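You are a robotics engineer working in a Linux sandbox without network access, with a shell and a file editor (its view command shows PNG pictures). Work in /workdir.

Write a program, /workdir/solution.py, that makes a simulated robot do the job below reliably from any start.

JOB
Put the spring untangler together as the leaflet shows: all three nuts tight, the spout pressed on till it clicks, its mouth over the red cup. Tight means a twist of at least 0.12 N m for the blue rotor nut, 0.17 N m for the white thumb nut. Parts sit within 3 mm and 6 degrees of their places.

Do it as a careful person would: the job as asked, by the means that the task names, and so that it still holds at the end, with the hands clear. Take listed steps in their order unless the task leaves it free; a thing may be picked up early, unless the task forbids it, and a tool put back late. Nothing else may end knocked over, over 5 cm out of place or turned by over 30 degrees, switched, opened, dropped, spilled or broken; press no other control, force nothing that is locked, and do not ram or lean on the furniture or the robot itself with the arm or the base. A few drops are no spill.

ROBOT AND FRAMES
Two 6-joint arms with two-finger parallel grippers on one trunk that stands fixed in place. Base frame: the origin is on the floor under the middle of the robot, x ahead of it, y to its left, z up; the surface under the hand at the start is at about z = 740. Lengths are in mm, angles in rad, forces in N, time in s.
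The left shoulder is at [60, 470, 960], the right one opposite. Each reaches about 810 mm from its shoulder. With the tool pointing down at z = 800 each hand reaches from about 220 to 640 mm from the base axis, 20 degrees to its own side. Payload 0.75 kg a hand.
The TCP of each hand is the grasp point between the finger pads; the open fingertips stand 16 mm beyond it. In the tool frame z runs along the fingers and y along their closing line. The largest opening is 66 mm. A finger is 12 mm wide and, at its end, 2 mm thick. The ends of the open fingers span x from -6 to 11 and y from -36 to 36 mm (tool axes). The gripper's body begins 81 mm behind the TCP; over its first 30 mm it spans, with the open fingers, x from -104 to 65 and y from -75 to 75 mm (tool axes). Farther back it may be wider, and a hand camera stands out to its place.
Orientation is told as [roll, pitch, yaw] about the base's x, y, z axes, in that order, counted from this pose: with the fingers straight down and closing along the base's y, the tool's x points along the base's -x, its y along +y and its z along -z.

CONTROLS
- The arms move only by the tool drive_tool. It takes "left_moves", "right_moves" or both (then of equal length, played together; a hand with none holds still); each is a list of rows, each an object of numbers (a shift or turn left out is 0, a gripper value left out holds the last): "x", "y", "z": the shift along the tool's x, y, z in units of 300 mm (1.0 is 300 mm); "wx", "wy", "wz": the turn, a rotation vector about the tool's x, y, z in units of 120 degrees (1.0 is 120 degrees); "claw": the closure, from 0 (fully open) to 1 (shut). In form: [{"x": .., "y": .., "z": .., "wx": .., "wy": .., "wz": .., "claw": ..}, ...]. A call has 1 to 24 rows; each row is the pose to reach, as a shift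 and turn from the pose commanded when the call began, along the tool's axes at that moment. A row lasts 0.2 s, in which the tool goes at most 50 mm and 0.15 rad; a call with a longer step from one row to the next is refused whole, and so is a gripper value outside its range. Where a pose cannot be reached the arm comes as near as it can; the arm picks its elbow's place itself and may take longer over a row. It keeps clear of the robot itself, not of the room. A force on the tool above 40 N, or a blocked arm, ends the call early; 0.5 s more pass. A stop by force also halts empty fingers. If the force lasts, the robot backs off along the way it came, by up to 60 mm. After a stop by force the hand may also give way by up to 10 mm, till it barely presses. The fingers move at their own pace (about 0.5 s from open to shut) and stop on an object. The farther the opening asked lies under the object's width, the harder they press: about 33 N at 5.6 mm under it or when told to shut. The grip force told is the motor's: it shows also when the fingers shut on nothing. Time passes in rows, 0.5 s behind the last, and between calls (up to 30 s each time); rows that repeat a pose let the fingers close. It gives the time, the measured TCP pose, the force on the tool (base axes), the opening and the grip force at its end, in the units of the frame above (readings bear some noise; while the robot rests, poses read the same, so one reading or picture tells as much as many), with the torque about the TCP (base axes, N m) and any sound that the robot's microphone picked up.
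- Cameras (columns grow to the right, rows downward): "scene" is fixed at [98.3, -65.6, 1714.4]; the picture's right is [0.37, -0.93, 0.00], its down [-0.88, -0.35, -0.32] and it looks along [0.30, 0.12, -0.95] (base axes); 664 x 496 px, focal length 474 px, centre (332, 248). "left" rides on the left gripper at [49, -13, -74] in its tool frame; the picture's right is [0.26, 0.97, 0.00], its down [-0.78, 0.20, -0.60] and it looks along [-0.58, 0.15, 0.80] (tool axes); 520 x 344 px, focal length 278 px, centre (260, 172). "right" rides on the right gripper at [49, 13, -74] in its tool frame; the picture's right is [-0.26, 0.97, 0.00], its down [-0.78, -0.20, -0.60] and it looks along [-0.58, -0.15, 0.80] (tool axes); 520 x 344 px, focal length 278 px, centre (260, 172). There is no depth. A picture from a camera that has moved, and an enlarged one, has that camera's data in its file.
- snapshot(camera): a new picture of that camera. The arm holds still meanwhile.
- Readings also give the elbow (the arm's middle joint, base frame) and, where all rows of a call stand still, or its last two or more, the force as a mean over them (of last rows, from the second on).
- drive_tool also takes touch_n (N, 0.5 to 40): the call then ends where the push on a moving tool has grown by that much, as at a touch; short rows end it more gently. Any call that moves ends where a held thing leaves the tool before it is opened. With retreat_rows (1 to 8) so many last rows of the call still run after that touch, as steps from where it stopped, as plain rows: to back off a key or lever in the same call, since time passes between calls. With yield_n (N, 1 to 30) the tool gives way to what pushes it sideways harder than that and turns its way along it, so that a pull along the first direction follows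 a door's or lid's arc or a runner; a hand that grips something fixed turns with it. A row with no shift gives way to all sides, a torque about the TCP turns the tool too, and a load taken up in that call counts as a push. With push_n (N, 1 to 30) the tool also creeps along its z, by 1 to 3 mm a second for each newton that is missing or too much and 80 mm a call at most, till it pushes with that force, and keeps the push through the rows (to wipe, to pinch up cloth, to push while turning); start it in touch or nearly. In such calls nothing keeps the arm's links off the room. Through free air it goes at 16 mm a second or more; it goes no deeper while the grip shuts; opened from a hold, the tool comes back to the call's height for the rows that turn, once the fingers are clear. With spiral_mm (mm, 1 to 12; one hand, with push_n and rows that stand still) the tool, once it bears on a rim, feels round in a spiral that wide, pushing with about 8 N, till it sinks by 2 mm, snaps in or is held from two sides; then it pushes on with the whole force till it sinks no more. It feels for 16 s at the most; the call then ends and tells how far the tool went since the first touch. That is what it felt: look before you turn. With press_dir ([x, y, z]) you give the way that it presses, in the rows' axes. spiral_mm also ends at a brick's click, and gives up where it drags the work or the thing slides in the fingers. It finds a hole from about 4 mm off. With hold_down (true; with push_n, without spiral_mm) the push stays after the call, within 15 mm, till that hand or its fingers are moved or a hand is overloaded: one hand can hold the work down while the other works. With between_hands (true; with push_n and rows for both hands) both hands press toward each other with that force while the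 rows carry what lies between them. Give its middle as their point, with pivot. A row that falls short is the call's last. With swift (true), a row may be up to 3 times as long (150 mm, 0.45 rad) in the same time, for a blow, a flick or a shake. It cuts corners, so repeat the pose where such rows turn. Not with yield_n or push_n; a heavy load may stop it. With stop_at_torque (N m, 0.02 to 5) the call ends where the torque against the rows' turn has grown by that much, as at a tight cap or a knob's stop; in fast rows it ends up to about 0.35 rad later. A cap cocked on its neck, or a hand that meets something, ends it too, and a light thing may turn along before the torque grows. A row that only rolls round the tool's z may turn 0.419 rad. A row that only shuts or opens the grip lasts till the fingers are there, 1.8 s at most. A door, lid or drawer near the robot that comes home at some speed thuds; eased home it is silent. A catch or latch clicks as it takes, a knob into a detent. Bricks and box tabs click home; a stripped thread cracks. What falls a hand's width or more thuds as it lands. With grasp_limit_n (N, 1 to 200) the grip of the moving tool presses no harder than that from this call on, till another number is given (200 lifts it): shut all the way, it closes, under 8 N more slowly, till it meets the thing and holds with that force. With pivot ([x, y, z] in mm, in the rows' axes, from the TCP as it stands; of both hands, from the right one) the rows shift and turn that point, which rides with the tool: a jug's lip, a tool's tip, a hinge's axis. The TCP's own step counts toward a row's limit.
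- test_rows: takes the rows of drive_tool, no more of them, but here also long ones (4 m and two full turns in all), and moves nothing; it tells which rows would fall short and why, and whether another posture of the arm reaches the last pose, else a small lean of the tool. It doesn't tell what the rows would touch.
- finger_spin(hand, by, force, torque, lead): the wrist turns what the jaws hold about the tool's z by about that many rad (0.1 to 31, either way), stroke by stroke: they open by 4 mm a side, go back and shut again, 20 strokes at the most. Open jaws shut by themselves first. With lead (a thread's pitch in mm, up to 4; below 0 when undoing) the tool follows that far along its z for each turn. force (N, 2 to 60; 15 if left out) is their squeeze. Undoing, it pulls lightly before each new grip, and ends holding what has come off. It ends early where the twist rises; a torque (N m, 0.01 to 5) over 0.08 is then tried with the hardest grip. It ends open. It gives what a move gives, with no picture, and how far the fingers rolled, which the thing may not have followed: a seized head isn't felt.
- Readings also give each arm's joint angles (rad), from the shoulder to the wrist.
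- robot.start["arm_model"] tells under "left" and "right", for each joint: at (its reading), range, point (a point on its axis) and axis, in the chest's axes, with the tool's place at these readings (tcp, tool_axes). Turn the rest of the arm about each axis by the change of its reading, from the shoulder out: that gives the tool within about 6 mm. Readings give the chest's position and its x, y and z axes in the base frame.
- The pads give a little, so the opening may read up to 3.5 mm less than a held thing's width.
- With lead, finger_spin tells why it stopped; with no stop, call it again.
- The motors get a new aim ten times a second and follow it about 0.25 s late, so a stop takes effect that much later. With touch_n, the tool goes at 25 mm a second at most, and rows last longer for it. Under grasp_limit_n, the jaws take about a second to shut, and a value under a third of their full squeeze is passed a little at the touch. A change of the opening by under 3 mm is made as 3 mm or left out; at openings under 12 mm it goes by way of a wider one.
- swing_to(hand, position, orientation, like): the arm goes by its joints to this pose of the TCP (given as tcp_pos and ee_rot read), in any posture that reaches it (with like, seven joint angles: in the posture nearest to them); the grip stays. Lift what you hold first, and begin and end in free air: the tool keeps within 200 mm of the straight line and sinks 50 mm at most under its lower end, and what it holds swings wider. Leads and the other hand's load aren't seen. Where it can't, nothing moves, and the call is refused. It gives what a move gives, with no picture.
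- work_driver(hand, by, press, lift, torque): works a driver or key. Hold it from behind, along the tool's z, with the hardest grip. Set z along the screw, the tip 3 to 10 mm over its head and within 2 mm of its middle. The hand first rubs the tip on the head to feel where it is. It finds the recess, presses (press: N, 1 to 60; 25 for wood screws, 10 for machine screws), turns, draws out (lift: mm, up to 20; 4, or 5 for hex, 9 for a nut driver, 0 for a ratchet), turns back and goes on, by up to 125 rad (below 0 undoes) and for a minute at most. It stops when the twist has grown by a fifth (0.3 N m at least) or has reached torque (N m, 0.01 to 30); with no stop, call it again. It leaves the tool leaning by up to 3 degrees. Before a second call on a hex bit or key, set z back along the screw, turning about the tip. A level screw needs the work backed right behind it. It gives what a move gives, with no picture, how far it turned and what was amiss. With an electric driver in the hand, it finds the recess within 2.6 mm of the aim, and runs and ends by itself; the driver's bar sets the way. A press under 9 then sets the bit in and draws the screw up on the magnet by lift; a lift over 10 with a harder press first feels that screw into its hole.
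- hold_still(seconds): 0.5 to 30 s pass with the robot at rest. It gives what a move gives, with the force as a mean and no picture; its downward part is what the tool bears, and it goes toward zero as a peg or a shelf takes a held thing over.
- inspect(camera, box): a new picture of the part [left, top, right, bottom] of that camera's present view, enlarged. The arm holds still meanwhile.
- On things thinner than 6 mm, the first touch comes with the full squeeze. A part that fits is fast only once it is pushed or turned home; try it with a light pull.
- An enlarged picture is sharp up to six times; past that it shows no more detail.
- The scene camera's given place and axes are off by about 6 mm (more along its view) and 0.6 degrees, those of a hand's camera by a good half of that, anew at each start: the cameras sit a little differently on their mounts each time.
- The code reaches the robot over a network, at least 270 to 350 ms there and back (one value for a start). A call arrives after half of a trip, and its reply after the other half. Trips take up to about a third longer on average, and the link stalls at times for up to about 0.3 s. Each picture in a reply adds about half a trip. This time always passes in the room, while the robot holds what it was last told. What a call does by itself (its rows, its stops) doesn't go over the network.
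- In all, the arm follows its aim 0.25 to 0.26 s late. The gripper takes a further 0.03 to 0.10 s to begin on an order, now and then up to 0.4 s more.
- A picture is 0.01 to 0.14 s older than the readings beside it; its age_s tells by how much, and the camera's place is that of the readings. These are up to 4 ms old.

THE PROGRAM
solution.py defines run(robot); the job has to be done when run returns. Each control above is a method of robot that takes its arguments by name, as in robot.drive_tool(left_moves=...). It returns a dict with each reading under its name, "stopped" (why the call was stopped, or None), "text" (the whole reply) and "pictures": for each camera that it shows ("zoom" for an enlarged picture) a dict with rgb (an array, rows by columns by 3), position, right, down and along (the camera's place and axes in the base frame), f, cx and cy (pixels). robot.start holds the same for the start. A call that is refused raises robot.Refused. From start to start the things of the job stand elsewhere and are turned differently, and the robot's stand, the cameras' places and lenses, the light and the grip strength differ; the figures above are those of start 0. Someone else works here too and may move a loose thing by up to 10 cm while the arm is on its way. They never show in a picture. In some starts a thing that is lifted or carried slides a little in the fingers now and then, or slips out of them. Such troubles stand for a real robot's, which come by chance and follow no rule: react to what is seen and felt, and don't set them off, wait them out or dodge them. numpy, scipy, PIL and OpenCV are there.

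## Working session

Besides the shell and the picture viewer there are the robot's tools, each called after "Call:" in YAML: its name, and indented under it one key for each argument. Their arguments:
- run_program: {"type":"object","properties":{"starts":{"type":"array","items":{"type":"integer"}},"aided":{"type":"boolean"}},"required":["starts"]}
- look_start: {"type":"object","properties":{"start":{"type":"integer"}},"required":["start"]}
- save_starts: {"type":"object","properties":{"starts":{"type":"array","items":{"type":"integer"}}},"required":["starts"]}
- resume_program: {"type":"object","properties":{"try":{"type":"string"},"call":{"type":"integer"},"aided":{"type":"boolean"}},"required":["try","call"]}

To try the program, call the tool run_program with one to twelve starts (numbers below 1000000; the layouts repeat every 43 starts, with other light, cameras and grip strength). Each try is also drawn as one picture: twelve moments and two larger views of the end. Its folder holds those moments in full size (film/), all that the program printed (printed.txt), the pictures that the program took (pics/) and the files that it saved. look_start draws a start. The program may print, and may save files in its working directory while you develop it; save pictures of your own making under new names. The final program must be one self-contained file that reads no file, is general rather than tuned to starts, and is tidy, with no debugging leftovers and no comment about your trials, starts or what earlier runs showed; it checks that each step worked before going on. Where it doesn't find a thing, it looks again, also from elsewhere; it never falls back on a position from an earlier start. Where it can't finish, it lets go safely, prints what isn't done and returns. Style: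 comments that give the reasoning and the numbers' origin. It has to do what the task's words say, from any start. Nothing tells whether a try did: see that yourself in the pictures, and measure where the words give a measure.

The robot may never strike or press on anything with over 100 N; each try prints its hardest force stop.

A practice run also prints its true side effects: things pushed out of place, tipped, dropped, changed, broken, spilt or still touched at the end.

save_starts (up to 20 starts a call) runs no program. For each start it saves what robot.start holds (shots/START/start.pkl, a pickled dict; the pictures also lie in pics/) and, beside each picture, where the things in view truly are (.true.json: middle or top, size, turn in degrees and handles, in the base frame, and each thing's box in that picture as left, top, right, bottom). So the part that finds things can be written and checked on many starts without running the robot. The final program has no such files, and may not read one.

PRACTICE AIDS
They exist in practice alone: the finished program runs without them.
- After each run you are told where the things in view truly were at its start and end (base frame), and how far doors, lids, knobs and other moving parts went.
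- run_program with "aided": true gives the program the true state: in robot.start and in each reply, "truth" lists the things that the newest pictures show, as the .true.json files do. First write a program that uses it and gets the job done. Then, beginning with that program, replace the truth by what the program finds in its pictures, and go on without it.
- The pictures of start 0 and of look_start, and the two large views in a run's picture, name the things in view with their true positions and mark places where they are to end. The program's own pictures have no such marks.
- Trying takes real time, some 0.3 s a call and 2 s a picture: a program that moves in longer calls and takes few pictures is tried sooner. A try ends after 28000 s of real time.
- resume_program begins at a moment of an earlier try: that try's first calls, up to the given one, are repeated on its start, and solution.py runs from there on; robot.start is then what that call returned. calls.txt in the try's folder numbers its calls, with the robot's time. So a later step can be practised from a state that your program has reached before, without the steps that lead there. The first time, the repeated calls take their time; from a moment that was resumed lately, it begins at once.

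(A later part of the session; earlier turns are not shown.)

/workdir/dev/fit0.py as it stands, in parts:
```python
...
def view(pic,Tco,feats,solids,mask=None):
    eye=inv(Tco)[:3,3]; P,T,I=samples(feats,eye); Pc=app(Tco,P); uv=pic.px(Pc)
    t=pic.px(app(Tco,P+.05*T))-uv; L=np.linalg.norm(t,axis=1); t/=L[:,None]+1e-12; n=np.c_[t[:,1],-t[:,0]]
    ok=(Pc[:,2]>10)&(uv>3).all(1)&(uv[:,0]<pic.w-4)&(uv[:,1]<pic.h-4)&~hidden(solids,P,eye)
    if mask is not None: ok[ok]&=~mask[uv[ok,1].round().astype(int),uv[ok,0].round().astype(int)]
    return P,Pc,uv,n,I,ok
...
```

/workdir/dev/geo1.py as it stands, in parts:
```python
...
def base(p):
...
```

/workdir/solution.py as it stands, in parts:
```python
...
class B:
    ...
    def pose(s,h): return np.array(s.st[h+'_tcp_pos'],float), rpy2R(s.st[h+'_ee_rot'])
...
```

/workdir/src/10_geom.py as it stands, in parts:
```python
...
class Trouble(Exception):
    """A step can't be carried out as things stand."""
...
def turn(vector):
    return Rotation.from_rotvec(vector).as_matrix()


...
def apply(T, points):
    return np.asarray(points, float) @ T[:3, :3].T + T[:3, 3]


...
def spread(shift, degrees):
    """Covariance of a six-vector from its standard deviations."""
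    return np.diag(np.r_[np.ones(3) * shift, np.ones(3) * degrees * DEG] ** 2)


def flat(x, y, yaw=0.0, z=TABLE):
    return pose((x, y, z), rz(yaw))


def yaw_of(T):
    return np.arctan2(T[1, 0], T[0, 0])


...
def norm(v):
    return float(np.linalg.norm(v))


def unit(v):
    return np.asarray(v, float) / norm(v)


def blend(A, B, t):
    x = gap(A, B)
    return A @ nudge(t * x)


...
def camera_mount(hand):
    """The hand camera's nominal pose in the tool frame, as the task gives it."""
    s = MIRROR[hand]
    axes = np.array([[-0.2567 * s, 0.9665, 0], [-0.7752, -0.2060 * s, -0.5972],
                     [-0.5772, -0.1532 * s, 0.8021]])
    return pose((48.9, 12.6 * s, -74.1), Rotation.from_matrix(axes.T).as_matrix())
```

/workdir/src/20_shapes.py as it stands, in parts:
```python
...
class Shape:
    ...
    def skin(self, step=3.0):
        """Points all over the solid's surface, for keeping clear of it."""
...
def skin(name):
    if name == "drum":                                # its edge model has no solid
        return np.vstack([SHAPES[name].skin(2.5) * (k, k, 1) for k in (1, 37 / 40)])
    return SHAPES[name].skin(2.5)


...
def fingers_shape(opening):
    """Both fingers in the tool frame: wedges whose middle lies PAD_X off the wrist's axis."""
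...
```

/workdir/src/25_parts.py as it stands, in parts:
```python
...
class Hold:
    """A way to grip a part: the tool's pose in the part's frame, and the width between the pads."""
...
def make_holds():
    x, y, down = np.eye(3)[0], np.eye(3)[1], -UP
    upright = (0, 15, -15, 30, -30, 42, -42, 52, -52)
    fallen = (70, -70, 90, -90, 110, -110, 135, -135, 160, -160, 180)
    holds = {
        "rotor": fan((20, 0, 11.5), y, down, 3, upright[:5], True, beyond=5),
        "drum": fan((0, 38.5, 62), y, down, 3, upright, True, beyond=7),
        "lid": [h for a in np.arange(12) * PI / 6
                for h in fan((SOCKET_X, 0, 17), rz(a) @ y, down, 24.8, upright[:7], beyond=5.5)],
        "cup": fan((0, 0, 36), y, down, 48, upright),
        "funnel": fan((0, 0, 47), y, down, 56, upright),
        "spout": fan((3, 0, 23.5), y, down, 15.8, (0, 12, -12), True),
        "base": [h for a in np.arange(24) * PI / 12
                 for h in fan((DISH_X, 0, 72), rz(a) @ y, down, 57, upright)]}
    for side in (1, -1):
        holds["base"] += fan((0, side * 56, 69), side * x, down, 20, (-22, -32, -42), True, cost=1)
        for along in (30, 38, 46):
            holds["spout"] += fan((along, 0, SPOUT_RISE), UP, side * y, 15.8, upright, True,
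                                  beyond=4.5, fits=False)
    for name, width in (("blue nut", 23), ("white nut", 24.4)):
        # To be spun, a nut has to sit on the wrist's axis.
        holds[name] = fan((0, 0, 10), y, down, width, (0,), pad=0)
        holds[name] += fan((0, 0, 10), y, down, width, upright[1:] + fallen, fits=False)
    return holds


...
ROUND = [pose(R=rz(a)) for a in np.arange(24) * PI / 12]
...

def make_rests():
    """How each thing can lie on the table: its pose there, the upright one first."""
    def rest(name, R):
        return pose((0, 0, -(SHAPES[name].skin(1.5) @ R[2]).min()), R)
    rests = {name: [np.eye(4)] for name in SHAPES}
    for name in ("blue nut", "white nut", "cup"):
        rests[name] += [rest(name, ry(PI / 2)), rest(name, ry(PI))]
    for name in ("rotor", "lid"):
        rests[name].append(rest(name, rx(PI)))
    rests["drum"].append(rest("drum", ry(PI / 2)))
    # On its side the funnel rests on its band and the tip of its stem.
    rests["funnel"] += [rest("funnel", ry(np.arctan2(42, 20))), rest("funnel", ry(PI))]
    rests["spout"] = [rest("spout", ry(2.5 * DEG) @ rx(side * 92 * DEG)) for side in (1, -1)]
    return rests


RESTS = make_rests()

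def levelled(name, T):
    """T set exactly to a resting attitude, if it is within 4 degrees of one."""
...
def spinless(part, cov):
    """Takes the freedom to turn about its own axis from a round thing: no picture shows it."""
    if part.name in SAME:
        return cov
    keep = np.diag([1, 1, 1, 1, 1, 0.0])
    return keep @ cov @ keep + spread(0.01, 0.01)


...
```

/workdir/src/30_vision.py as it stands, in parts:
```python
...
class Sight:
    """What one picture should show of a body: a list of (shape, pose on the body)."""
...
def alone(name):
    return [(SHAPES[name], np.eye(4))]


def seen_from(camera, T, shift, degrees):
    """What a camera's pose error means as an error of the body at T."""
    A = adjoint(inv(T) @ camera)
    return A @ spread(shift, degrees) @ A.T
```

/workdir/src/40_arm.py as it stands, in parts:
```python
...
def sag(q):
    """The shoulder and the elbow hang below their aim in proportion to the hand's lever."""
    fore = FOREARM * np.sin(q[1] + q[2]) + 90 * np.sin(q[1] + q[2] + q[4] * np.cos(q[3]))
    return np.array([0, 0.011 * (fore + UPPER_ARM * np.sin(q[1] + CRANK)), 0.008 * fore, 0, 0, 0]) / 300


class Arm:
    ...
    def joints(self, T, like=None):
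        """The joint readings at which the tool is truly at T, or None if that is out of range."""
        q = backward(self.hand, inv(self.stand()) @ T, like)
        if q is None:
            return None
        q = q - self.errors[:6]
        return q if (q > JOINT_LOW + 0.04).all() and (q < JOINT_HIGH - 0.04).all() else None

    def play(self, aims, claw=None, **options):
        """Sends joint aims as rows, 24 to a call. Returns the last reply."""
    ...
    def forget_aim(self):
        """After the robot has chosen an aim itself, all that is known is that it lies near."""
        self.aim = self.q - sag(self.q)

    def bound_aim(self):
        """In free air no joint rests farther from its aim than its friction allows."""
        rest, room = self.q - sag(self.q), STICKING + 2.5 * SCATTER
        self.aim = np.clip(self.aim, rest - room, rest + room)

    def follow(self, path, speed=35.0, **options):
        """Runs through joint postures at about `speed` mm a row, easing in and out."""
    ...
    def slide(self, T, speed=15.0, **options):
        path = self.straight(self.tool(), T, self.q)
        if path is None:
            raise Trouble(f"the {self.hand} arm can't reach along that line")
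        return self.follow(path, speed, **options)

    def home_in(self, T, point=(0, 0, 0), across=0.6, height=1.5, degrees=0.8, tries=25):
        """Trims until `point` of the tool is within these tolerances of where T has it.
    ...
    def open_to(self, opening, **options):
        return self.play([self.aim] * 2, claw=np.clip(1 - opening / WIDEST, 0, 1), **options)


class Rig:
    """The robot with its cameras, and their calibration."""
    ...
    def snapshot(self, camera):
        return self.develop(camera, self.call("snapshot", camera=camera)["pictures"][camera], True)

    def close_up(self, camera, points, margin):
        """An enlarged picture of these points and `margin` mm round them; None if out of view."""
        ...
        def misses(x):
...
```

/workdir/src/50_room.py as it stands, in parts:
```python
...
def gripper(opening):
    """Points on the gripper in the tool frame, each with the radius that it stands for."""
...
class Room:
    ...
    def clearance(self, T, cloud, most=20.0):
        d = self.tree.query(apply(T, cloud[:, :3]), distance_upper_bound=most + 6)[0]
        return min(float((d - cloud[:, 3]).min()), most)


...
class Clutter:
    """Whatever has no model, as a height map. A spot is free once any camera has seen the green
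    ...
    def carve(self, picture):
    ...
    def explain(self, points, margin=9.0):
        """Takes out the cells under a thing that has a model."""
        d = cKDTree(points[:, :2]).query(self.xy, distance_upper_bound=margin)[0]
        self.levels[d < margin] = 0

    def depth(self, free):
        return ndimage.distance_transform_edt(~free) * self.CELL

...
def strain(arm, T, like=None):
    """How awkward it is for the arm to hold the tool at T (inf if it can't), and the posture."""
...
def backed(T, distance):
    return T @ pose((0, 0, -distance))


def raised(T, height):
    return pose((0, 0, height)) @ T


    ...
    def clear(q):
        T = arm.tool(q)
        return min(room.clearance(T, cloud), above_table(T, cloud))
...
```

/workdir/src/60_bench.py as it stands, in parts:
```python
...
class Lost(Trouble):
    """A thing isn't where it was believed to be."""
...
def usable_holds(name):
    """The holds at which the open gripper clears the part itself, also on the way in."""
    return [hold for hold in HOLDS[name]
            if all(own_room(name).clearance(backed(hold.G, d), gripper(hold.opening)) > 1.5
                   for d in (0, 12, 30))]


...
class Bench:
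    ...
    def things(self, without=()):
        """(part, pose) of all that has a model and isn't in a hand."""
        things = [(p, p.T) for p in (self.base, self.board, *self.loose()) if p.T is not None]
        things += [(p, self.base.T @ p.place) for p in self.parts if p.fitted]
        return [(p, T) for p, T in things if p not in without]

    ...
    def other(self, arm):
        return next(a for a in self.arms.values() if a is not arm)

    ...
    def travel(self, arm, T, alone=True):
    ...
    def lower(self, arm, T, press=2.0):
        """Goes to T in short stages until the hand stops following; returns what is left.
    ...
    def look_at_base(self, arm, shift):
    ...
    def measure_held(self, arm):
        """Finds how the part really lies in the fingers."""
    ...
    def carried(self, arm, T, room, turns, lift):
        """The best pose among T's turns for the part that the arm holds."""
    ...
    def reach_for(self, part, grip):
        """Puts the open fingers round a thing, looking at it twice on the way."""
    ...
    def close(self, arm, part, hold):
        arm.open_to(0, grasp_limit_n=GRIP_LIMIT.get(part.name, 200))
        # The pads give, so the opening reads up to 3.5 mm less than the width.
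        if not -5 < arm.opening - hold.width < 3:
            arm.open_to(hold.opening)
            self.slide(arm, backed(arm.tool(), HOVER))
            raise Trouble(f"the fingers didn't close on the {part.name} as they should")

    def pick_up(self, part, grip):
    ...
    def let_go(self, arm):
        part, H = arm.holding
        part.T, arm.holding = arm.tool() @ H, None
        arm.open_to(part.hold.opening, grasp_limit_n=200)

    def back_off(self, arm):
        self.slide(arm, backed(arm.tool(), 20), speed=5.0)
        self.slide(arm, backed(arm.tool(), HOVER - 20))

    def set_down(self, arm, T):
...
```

```bash
cd /workdir && python3 - <<'EOF'
p='/workdir/src/25_parts.py'; s=open(p).read()
i=s.index('def make_rests():'); j=s.index('RESTS = make_rests()')
s=s[:i]+'''def laid(name, R):
    """The pose in which a thing in this attitude touches the table, centred on the origin."""
    points = skin(name) @ R[:3, :3].T
    low, high = points.min(0), points.max(0)
    return pose(-np.r_[(low + high)[:2] / 2, low[2]], R[:3, :3])


def make_rests():
    """The attitudes in which each thing can lie on the table, the usual one first."""
    side, over = ry(PI / 2), rx(PI)
    # On its side the funnel rests on its band and the tip of its stem, the spout on its collar.
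    rests = {"blue nut": [side, over], "white nut": [side, over], "cup": [side, over],
             "rotor": [over], "lid": [over], "drum": [side], "base": [], "board": [],
             "funnel": [ry(np.arctan2(42, 20)), over]}
    rests = {name: [np.eye(3)] + more for name, more in rests.items()}
    rests["spout"] = [ry(2.5 * DEG) @ rx(side * 90 * DEG) for side in (1, -1)]
    return {name: [laid(name, R) for R in rests[name]] for name in rests}


'''+s[j:]
open(p,'w').write(s)
EOF
cat > src/70_job.py <<'EOF'


# ------------------------------------------------------------------------------------- the job

# Farthest from a shoulder, along the table, that the upright tool works over the rods' tips.
UPRIGHT_REACH = 552.0
# Twist in N m, by the motors, that each nut is tightened to: well over what the task asks.
TWIST = {"blue nut": 0.2, "white nut": 0.27}


class Job(Bench):
    # Calibration.

    def viewpoints(self, arm, count):
        """Postures, as unlike as can be, from which the base shows between the fingers."""
        rng, target = np.random.default_rng(0), apply(self.base.T, (34, 0, 70))
        mount, room, found = camera_mount(arm.hand), self.room(), []
        ray = mount[:3, :3] @ unit((0, -0.22, 1))
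        while len(found) < 120:
            eye = rng.uniform((240, -330, 1030), (560, 330, 1160))
            R, sight = rz(rng.uniform(-PI, PI)) @ DOWN, unit(target - eye)
            axis = np.cross(R @ ray, sight)
            R = turn(unit(axis) * np.arccos(R @ ray @ sight)) @ R
            T = pose(eye - R @ mount[:3, 3], R)
            cost, q = strain(arm, T)
            if cost < 6 and T[2, 3] > 970 and room.clearance(T, gripper(WIDEST), 45) > 40:
                found.append(q)
        found = np.array(found)
        scaled = found / found.std(0)
        chosen = [0]
        while len(chosen) < count:
            chosen.append(np.linalg.norm(scaled[:, None] - scaled[chosen], axis=2).min(1).argmax())
        return [arm.tool(q) for q in sorted(found[chosen], key=lambda q: q[5])]

    def calibrate(self, scene_views):
        """Each hand camera looks at the base from eight sides, and at its own fingers."""
        base_views, finger_views, wide = list(scene_views), [], []
        for arm in self.arms.values():
            for k, T in enumerate(self.viewpoints(arm, 8)):
                self.travel(arm, T)
                arm.open_to((WIDEST, 48)[k % 2])
                picture = self.rig.snapshot(arm.hand)
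                wide.append(picture)
                blinds, picture.blinds = picture.blinds, []
                tool = arm.tool(picture.q)
                found = fit([picture], [(fingers_shape(picture.opening), np.eye(4))], tool,
                            seen_from(picture.pose, tool, 4, 0.3) + spread(0.01, 0.01))
                picture.blinds = blinds
                if found.edges > 0.85:
                    finger_views.append((picture, inv(picture.pose) @ found.T, found.information))
                cov = seen_from(tool, self.base.T, 7, 2.5) + spread(3, 0.5)
                found = fit([picture], alone("base"), self.base.T, cov)
                picture.cache.clear()
                picture = self.rig.close_up(arm.hand, apply(found.T, skin("base")[::50]), 10)
                if found.edges > 0.5 and picture:
                    found = fit([picture], alone("base"), found.T,
                                np.linalg.inv(0.1 * found.information + np.linalg.inv(cov)))
                    picture.cache.clear()
                    if found.edges > 0.55:
                        base_views.append((picture, inv(picture.pose) @ found.T, found.information))
            if sum(view[0].camera == arm.hand for view in base_views) < 5:
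                raise Trouble(f"the {arm.hand} camera doesn't make out the base")
        self.base.T, misses = self.rig.calibrate(base_views, finger_views, self.base.T)
        log(f"calibrated on {len(base_views)} + {len(finger_views)} views, misses "
            f"{np.median(misses):.1f} to {misses.max():.1f}")
        for picture in wide:
            self.rig.place(picture)
        return wide

    # Moving parts about on the table.

    def fitter(self, part, B):
        """The arm that is nearest to the part's place when the base stands at B."""
        at = apply(B, part.place[:3, 3])
        return min(self.arms.values(), key=lambda arm: norm((at - SHOULDER[arm.hand])[:2]))

    def spot(self, part, arm, G, takers):
        """A free place on the table for a part that `arm` has at G, within a taker's reach."""
        room, hold = self.room([part]), Hold(np.zeros(3), UP, UP, part.hold.width)
        hold.G = G
        taken = np.vstack([room.tree.data, self.reserved])
        free = self.clutter.depth(self.clutter.levels > 0)[::3, ::3].ravel()
        xy = self.clutter.xy[::3, ::3].reshape(-1, 2)
        tall = taken[:, 2] > TABLE + 60
        size = max(np.ptp(skin(part.name)[:, :2], axis=0)) / 2
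        space = np.minimum(cKDTree(taken[:, :2]).query(xy)[0], free + 15) - size
        space = np.minimum(space, cKDTree(taken[tall, :2]).query(xy)[0] - size - 15)
        far = np.min([np.linalg.norm(xy - SHOULDER[a.hand][:2], axis=1) for a in takers], axis=0)
        stretch = np.linalg.norm(xy - SHOULDER[arm.hand][:2], axis=1)
        cost = ((30 / space.clip(1)) ** 2 + ((far - 520).clip(0) / 35) ** 2
                + ((stretch - 520).clip(0) / 70) ** 2 + ((260 - xy[:, 0]).clip(0) / 20) ** 2
                + np.linalg.norm(xy - part.T[:2, 3], axis=1) / 500)
        nearest = min(RESTS[part.name], key=lambda rest: abs(rest[2, 2] - part.T[2, 2])
                      + (part.name == "spout") * abs(rest[2, 1] - part.T[2, 1]))
        same = nearest if part.name == "spout" else laid(part.name, levelled(part.name, part.T))
        for rest in [same] if part.name == "spout" else [RESTS[part.name][0], same]:
            turns, tried = [inv(rest) @ S @ rest for S in ROUND], []
            for k in np.argsort(cost):
                if len(tried) == 14 or space[k] < 12:
                    break
                if any(norm(xy[k] - at) < 28 for at in tried):
                    continue
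                tried.append(xy[k])
                T = flat(*xy[k]) @ rest
                for grip in self.grips(part, T, room, [hold], turns, 30, [arm]):
                    T = T @ grip.G @ inv(G)
                    holds = [h for h in usable_holds(part.name)
                             if h.fits != (part.name == "spout") or rest is not RESTS[part.name][0]]
                    if self.grips(part, T, room, holds, arms=takers):
                        return T
        return None

    def shift(self, part, takers):
        """Moves a loose part to a free spot where one of the takers can get at it."""
        for grip in self.grips(part, part.T, self.room([part]))[:8]:
            part.hold = grip.hold
            if self.spot(part, grip.arm, grip.G, takers) is not None:
                break
        else:
            raise Trouble(f"there is no way to move the {part.name}")
        log(f"moving the {part.name} with the {grip.arm.hand} hand")
        was = part.T
        self.pick_up(part, grip)
        T = self.spot(part, grip.arm, inv(grip.arm.holding[1]), takers)
        self.set_down(grip.arm, was if T is None else T)

    # Drawing the base into reach.

    def overreach(self, B):
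        """How far the places that need an upright tool lie beyond the nearer arm's reach."""
        places = apply(B, [(0, ROD_Y, 0), (0, -ROD_Y, 0), (SPIGOT_X, 0, 0), (0, 0, 0)])[:, :2]
        far = np.min([np.linalg.norm(places - at[:2], axis=1) for at in SHOULDER.values()], axis=0)
        return far.max() - UPRIGHT_REACH

    def plan_drag(self):
        """The grip, the base's new pose, and the loose parts that would be in its way."""
        B = self.base.T

        def distance(points, shift):
            local = apply(inv(pose(shift) @ B), points)[:, :2]
            return np.linalg.norm(local - local.clip(PLATE.min(0), PLATE.max(0)), axis=1).min()

        def in_way(points, shift, passing, final):
            now = distance(points, np.zeros(3)) - 1.5
            return (distance(points, shift) < min(final, now) or any(
                distance(points, t * shift) < min(passing, now) for t in (0.15, 0.35, 0.55, 0.8)))
        fixed = self.room([self.base, *self.loose()]).tree.data
        fixed = fixed[np.linalg.norm(fixed[:, :2] - B[:2, 3], axis=1) < 400][::3]
        loose = [(p, apply(p.T, skin(p.name)[::7])) for p in self.loose()]
        plans = []
        for shift in np.mgrid[-260:61:12, -220:221:12, 0:1].reshape(3, -1).T.astype(float):
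            over = self.overreach(pose(shift) @ B)
            if -45 < over < -8 and not in_way(fixed, shift, 14, 14):
                blockers = [p for p, points in loose if in_way(points, shift, 12, 20)]
                plans.append((len(blockers) + norm(shift) / 90 + over / 40, shift, blockers))
        grips = self.grips(self.base, B, self.room([self.base]), lift=0)
        best = (np.inf,)
        for cost, shift, blockers in sorted(plans, key=lambda plan: plan[0])[:60]:
            room = self.room([self.base, *blockers])
            for grip in grips:
                if cost + 0.4 * grip.cost >= best[0]:
                    break
                tools = [pose(t * shift) @ B @ grip.G for t in (0.3, 0.7, 1.15)]
                tools.append(backed(tools[-1], HOVER))
                worst = max(grip.cost, *(strain(grip.arm, T)[0] for T in tools))
                if cost + 0.4 * worst < best[0] and all(
                        room.clearance(T, gripper(grip.hold.opening)) > 6 for T in tools):
                    best = cost + 0.4 * worst, grip, pose(shift) @ B, blockers
        if len(best) == 1:
            raise Trouble("there is no way to draw the base into reach")
        return best[1:]

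    def drag(self, grip, goal):
        """The base weighs more than a hand may lift, but it slides with 10 to 20 N."""
        arm = grip.arm
        self.reach_for(self.base, grip)
        self.close(arm, self.base, grip.hold)
        H = inv(arm.tool()) @ self.base.T
        shift = (goal[:3, 3] - self.base.T[:3, 3]) * (1, 1, 0)
        end, way = pose(shift) @ arm.tool(), unit(shift)
        for lead in (6, 12, 18, 24):                  # the soft arm trails its aim under the load
            reply = arm.slide(pose(lead * way) @ end, speed=6.0)
            if reply["stopped"] or (end[:3, 3] - arm.tool()[:3, 3]) @ way < 4:
                break
        arm.relax()
        moved = arm.tool() @ H
        self.base.T = flat(*moved[:2, 3], yaw_of(moved), self.base.T[2, 3])
        arm.open_to(grip.hold.opening)
        self.back_off(arm)
        self.check_base(arm, 4.0)

    def check_base(self, arm, shift):
        if not (self.look_at_base(arm, shift) and self.look_at_base(arm, 0.7)):
            raise Lost("the base isn't where it was")

    def draw_base_near(self):
        while self.overreach(self.base.T) > 0:
            grip, goal, blockers = self.plan_drag()
            log(f"drawing the base by {(goal - self.base.T)[:2, 3].round()} mm with the "
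                f"{grip.arm.hand} hand, past {[p.name for p in blockers]}")
            plate = np.mgrid[-66:135:8, -70:71:8, 0:100:99].reshape(3, -1).T
            self.reserved = np.vstack([apply(blend(self.base.T, goal, t), plate)
                                       for t in np.linspace(0, 1, 6)])
            for part in blockers:
                taker = self.fitter(part, goal)
                self.shift(part, [self.other(taker) if part.name == "spout" else taker])
            self.reserved = np.zeros((0, 3))
            self.drag(grip, goal)

    # Fitting a part.

    def placings(self, part):
        holds = [hold for hold in usable_holds(part.name) if hold.fits]
        return self.grips(part, self.base.T @ part.place, self.room([part]), holds, part.turns,
                          part.entry + 12)

    def fetch(self, part):
        """Gets the part into a hand that can fit it; returns that arm."""
        for _ in range(4):
            placings = {(grip.arm, grip.hold): grip.cost for grip in self.placings(part)}
            if not placings:
                raise Trouble(f"no hand can get to the place of the {part.name}")
            grips = [grip for grip in self.grips(part, part.T, self.room([part]),
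                                                 list({hold for _, hold in placings}))
                     if (grip.arm, grip.hold) in placings]
            if grips:
                grip = min(grips, key=lambda grip: grip.cost + placings[grip.arm, grip.hold])
                self.pick_up(part, grip)
                return grip.arm
            self.shift(part, list({arm for arm, _ in placings}))
        raise Trouble(f"the {part.name} doesn't get to a hand that can fit it")

    def put_on(self, part, arm):
        """Brings the held part over its place and lowers it; returns how far it stays short."""
        T = self.carried(arm, self.base.T @ part.place, self.room(), part.turns, part.entry + 12)
        place = inv(self.base.T) @ T

        def tool(height):
            return raised(self.base.T @ place, height) @ inv(arm.holding[1])
        over = part.entry + 16 if part.name != "drum" else 45
        self.travel(arm, tool(over))
        self.measure_held(arm)
        if not self.look_at_base(arm, 1.0):
            log("  the base doesn't show well")
        self.slide(arm, tool(part.entry + 5), speed=6.0)
        ok = arm.home_in(tool(part.entry + 3), arm.holding[1][:3, 3], across=0.5, height=1.5)
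        log("  homed", ok)
        return self.lower(arm, tool(0))
EOF
python3 - <<'EOF'
p='/workdir/src/40_arm.py'; s=open(p).read()
s=s.replace('''    def bound_aim(self):''','''    def relax(self):
        """Takes the aim back to where the arm is, so that it stops pushing."""
        self.play(list(np.linspace(self.aim, self.q - sag(self.q), 4)[1:]))

    def bound_aim(self):''')
open(p,'w').write(s)
EOF
cat > dev/debug.py <<'EOF'


# ============================================================ development only
import pickle, time, os, sys, traceback
np.set_printoptions(suppress=True, linewidth=200, precision=2)
NAMES = {'untangler base': 'base', 'orange rotor': 'rotor', 'clear drum': 'drum', 'black drum lid': 'lid', 'red catch cup': 'cup',
         'yellow funnel': 'funnel', 'blue rotor nut': 'blue nut', 'white thumb nut': 'white nut', 'grey outlet spout': 'spout', 'peg board': 'board'}
DBG = dict(n=0, truth=[], fits=0, t=0, trace=open('trace.txt', 'w'), t0=time.time(), rec=[])
def tr(*a): print('[%d]' % DBG['n'], *a, file=DBG['trace'], flush=True)
def log(*a): print('[%d t%.0f r%.0f]' % (DBG['n'], DBG['t'], time.time() - DBG['t0']), *a, flush=True); tr('#', *a)
_call = Rig.call
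def call(self, name, **k):
    r = _call(self, name, **k); DBG['n'] += 1; DBG['t'] = r.get('t', DBG['t'])
    if r.get('truth'): DBG['truth'] = r['truth']
    for h, a in self.arms.items():
        if h + '_moves' in k or k.get('hand') == h:
            T = a.tool(); tr(name[:5], h[0], len(k.get(h + '_moves', [])), T[:3, 3].round(1), 'F', a.force, 'M', a.torque, 'o', a.opening, r.get(h + '_finger_force'),
                             'lag', ((a.aim - a.q) * 1000).round(), {x: y for x, y in k.items() if 'moves' not in x} or '', r['stopped'] or '')
    head = r['text'].split('\nt:')[0] if not r['text'].startswith('t:') else ''
    extra = [l for l in r['text'].split('\n') if not l.startswith(('t:', 'left', 'right', 'chest', 'truth', 'taken')) and 'times;' not in l and l.strip()]
    if extra and name not in ('snapshot', 'inspect'): tr('   TEXT', ' | '.join(extra)[:600])
    return r
Rig.call = call
_fit = fit
def fit(pictures, body, prior, cov, others=(), **k):
    t0 = time.time(); f = _fit(pictures, body, prior, cov, others, **k); p = pictures[0]
    name = next((n for n, s in SHAPES.items() if s is body[0][0]), 'fingers')
    if DBG.get('quiet'): return f
    g = gap(prior, f.T); DBG['fits'] += 1
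    tr('   fit', name, p.camera, 'f%d' % p.f, 'e%.2f p%.2f n%d' % (f.edges, f.paint, f.count), g[:3], g[3:] / DEG, f.T[:3, 3], '%.1fs' % (time.time() - t0))
    im = p.rgb.copy()
    for u in Sight(p, body, f.T, others).uv.round().astype(int): im[u[1], u[0]] = (255, 0, 255)
    os.makedirs('fits', exist_ok=True); cv2.imwrite('fits/%04d_%s.jpg' % (DBG['n'], name.replace(' ', '')), im[..., ::-1], [1, 92])
    if DBG.get('keep') and name not in ('fingers',):
        import copy; q = copy.copy(p); q.cache = {}; nm = {id(s): n for n, s in SHAPES.items()}
        q = dict(q.__dict__); q['blinds'] = [(nm.get(id(s), p.opening), A) for s, A in p.blinds]
        DBG['rec'].append((DBG['n'], name, q, [(nm[id(s)], A) for s, A in body], f.T, prior, cov, [(nm[id(s)], A) for s, A in others]))
    return f
def true_pose(t):
    name = NAMES[t['name']]; R = rz(t['yaw'] * DEG)
    if name == 'base': return pose(np.array([*t['centre'][:2], 740]) - R @ [34, 0, 0], R)
    return pose((*t['centre'][:2], t['foot_top_z'][0]), R)
def show_truth(job, *names):
    ts = [t for t in DBG['truth'] if t['name'] in NAMES]; b = [t for t in ts if NAMES[t['name']] == 'base']
    for t in ts:
        if NAMES[t['name']] in names and b: log('   TRUE', NAMES[t['name']], apply(inv(true_pose(b[0])), t['centre']).round(1), 'tilt', t['tilt'], 'z', np.array(t['foot_top_z']) - 740, 'yaw', t['yaw'] - b[0]['yaw'])
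def stub_survey(job):
    for arm in job.arms.values(): arm.follow(np.linspace(arm.q, arm.joints(PARKED[arm.hand]), 8)[1:])
    p = job.rig.snapshot('scene'); truth = [t for t in DBG['truth'] if t['name'] in NAMES]; job.clutter.carve(p)
    job.base.T = true_pose([t for t in truth if NAMES[t['name']] == 'base'][0]); B0 = job.base.T
    z = job.rig.close_up('scene', apply(B0, skin('base')[::50]), 20)
    f = fit([z], alone('base'), B0, seen_from(z.told, B0, 6, .6) + spread(1, 1)); job.clutter.explain(apply(B0, skin('base')))
    wide = job.calibrate([(z, inv(z.pose) @ f.T, f.information)]); job.rig.place(p); job.clutter = Clutter()
    for w in [p] + wide: job.clutter.carve(w); w.cache.clear()
    E = job.base.T @ inv(B0)
    for t in truth:
        if NAMES[t['name']] in ('base', 'spout'): continue
        part = next(q for q in job.parts + [job.board] if q.name == NAMES[t['name']] and q.T is None); part.T = levelled(part.name, E @ true_pose(t))
    for q, T in job.things(): job.clutter.explain(apply(T, skin(q.name)))
def draw_map(job, name):
    im = np.zeros((620, 1120, 3), np.uint8); P = job.room().tree.data[1:]; P = P[np.argsort(P[:, 2])]
    u, v = (520 - P[:, 1]).astype(int).clip(0, 1117), (760 - P[:, 0]).astype(int).clip(0, 617)
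    c = cv2.applyColorMap(((P[:, 2] - 740).clip(0, 255)).astype(np.uint8)[:, None], cv2.COLORMAP_TURBO)[:, 0]
    for a, b in product((0, 1, 2), repeat=2): im[v + a, u + b] = c
    cv2.imwrite(name, im)
def finish():
    if DBG['rec']: pickle.dump(DBG['rec'], open('fits.pkl', 'wb'))
EOF
cat > dev/exp1.py <<'EOF'
def run(robot):
    job = Job(robot); DBG['keep'] = True
    try:
        stub_survey(job); draw_map(job, 'map.png')
        job.draw_base_near()
        for part in job.parts[:7] + job.parts[8:]:
            log('==', part.name); arm = job.fetch(part)
            log('  held', gap(inv(part.hold.G), arm.holding[1]))
            left = job.put_on(part, arm); log('  short by', left)
            if 'nut' in part.name:
                for k in range(5):
                    r = job.rig.call('finger_spin', hand=arm.hand, by=25, force=15, torque=TWIST[part.name], lead=1.0)
                    log('  spin', r['stopped'], r['text'][:420].replace('\n', ' | ')); arm.forget_aim()
                    job.rig.snapshot(arm.hand); show_truth(job, part.name)
                    if 'twist' in r['text'] or r['stopped']: break
            job.let_go(arm); part.fitted = True; job.back_off(arm)
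            job.look_at_base(arm, 1.0); show_truth(job, part.name)
            f = job.sight(arm, part, job.base.T @ part.place, spinless(part, spread(2, 1))); log('  sits', gap(job.base.T @ part.place, f.T), f.edges)
    except Exception: traceback.print_exc(file=sys.stdout)
    finish()
EOF
cat > build.sh <<'EOF'
#!/bin/bash
# build.sh [exp file]  -> solution.py (with debug hooks when an experiment is given)
cd /workdir; cat src/*.py > solution.py
if [ -n "$1" ]; then cat dev/debug.py "$@" >> solution.py; fi
python3 -m py_compile solution.py && wc -l solution.py
EOF
chmod +x build.sh; ./build.sh dev/exp1.py; python3 -m pyflakes solution.py 2>/dev/null | head
```

```text
1954 solution.py
```

Call:
run_program:
  starts: [4]
  aided: true

```text
start 4: the program ran to its end; ended at 268 s after 141 calls; force stops 0; side effects: none; picture: runs/012_start4/film.png
truly, at the start (base frame, mm): untangler base middle [468.0, 55.0, 823.0], turned 6.0 degrees; orange rotor middle [418.0, 176.0, 748.0], turned 81.0 degrees; clear drum middle [437.0, 293.0, 775.0], turned -150.0 degrees; black drum lid middle [294.0, 319.0, 751.0], turned -90.0 degrees; red catch cup middle [283.0, -138.0, 764.0], turned 159.0 degrees; yellow funnel middle [305.0, 0.0, 766.0], turned 119.0 degrees; blue rotor nut middle [413.0, -185.0, 747.0], turned -90.0 degrees; white thumb nut middle [385.0, -97.0, 747.0], turned 46.0 degrees; white thumb nut middle [259.0, 135.0, 747.0], turned -153.0 degrees; grey outlet spout middle [320.0, 136.0, 749.0], turned 93.0 degrees; brass thumb nut middle [413.0, -233.0, 747.0], turned -90.0 degrees; ram bar middle [350.0, -290.0, 747.0], turned -90.0 degrees; steel lever middle [280.0, -293.0, 754.0], turned 180.0 degrees; peg board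 middle [485.0, -101.0, 759.0], turned -90.0 degrees; red spacer middle [473.0, -235.0, 750.0], turned -90.0 degrees; brass thumb nut middle [413.0, -293.0, 747.0], turned -90.0 degrees
truly, at the end (base frame, mm): untangler base middle [447.0, 144.0, 823.0], turned 2.0 degrees; orange rotor middle [557.0, 301.0, 748.0], turned -149.0 degrees; clear drum middle [437.0, 293.0, 775.0], turned -150.0 degrees; black drum lid middle [294.0, 319.0, 751.0], turned -90.0 degrees; red catch cup middle [283.0, -138.0, 764.0], turned 159.0 degrees; yellow funnel middle [305.0, 0.0, 766.0], turned 119.0 degrees; blue rotor nut middle [413.0, -185.0, 747.0], turned -90.0 degrees; white thumb nut middle [385.0, -97.0, 747.0], turned 46.0 degrees; white thumb nut middle [259.0, 135.0, 747.0], turned -153.0 degrees; grey outlet spout middle [320.0, 136.0, 749.0], turned 93.0 degrees; leaflet middle [707.0, 48.0, 873.0], turned -83.0 degrees; black ball knob middle [280.0, -440.0, 753.0], turned -90.0 degrees; steel lever middle [280.0, -293.0, 754.0], turned 180.0 degrees; brass die middle [350.0, -440.0, 751.0], turned -90.0 degrees; ram bar middle [350.0, -290.0, 747.0], turned -90.0 degrees; peg board middle [485.0, -101.0, 759.0], turned -90.0 degrees
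[73 t137 r91] calibrated on 17 + 16 views, misses 1.0 to 2.3
[73 t137 r94] drawing the base by [ -8. 104.] mm with the left hand, past ['rotor']
[73 t137 r94] moving the rotor with the left hand
[122 t237 r162] == rotor
Traceback (most recent call last):
  File "solution.py", line 1941, in run
    log('==', part.name); arm = job.fetch(part)
                                ~~~~~~~~~^^^^^^
  File "solution.py", line 1847, in fetch
    self.pick_up(part, grip)
    ~~~~~~~~~~~~^^^^^^^^^^^^
  File "solution.py", line 1598, in pick_up
    self.measure_held(arm)
    ~~~~~~~~~~~~~~~~~^^^^^
  File "solution.py", line 1519, in measure_held
    raise Lost(f"the {part.name} isn't in the fingers")
<run_path>.Lost: the rotor isn't in the fingers
```

```bash
cd /workdir && wc -l src/*.py dev/*.py
```

```text
   184 src/10_geom.py
   345 src/20_shapes.py
   137 src/25_parts.py
   266 src/30_vision.py
   263 src/40_arm.py
   147 src/50_room.py
   277 src/60_bench.py
   248 src/70_job.py
    24 dev/an1.py
    24 dev/an2.py
    82 dev/base0.py
    30 dev/cal1.py
    30 dev/cal2.py
    50 dev/cal3.py
    26 dev/cal4.py
    67 dev/debug.py
    20 dev/exp1.py
     6 dev/fing0.py
    38 dev/fing1.py
   143 dev/fit0.py
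    41 dev/geo1.py
    23 dev/geo2.py
    66 dev/geo3.py
    25 dev/lag1.py
    54 dev/lib.py
    28 dev/load10.py
     9 dev/sh.py
  2653 total
```

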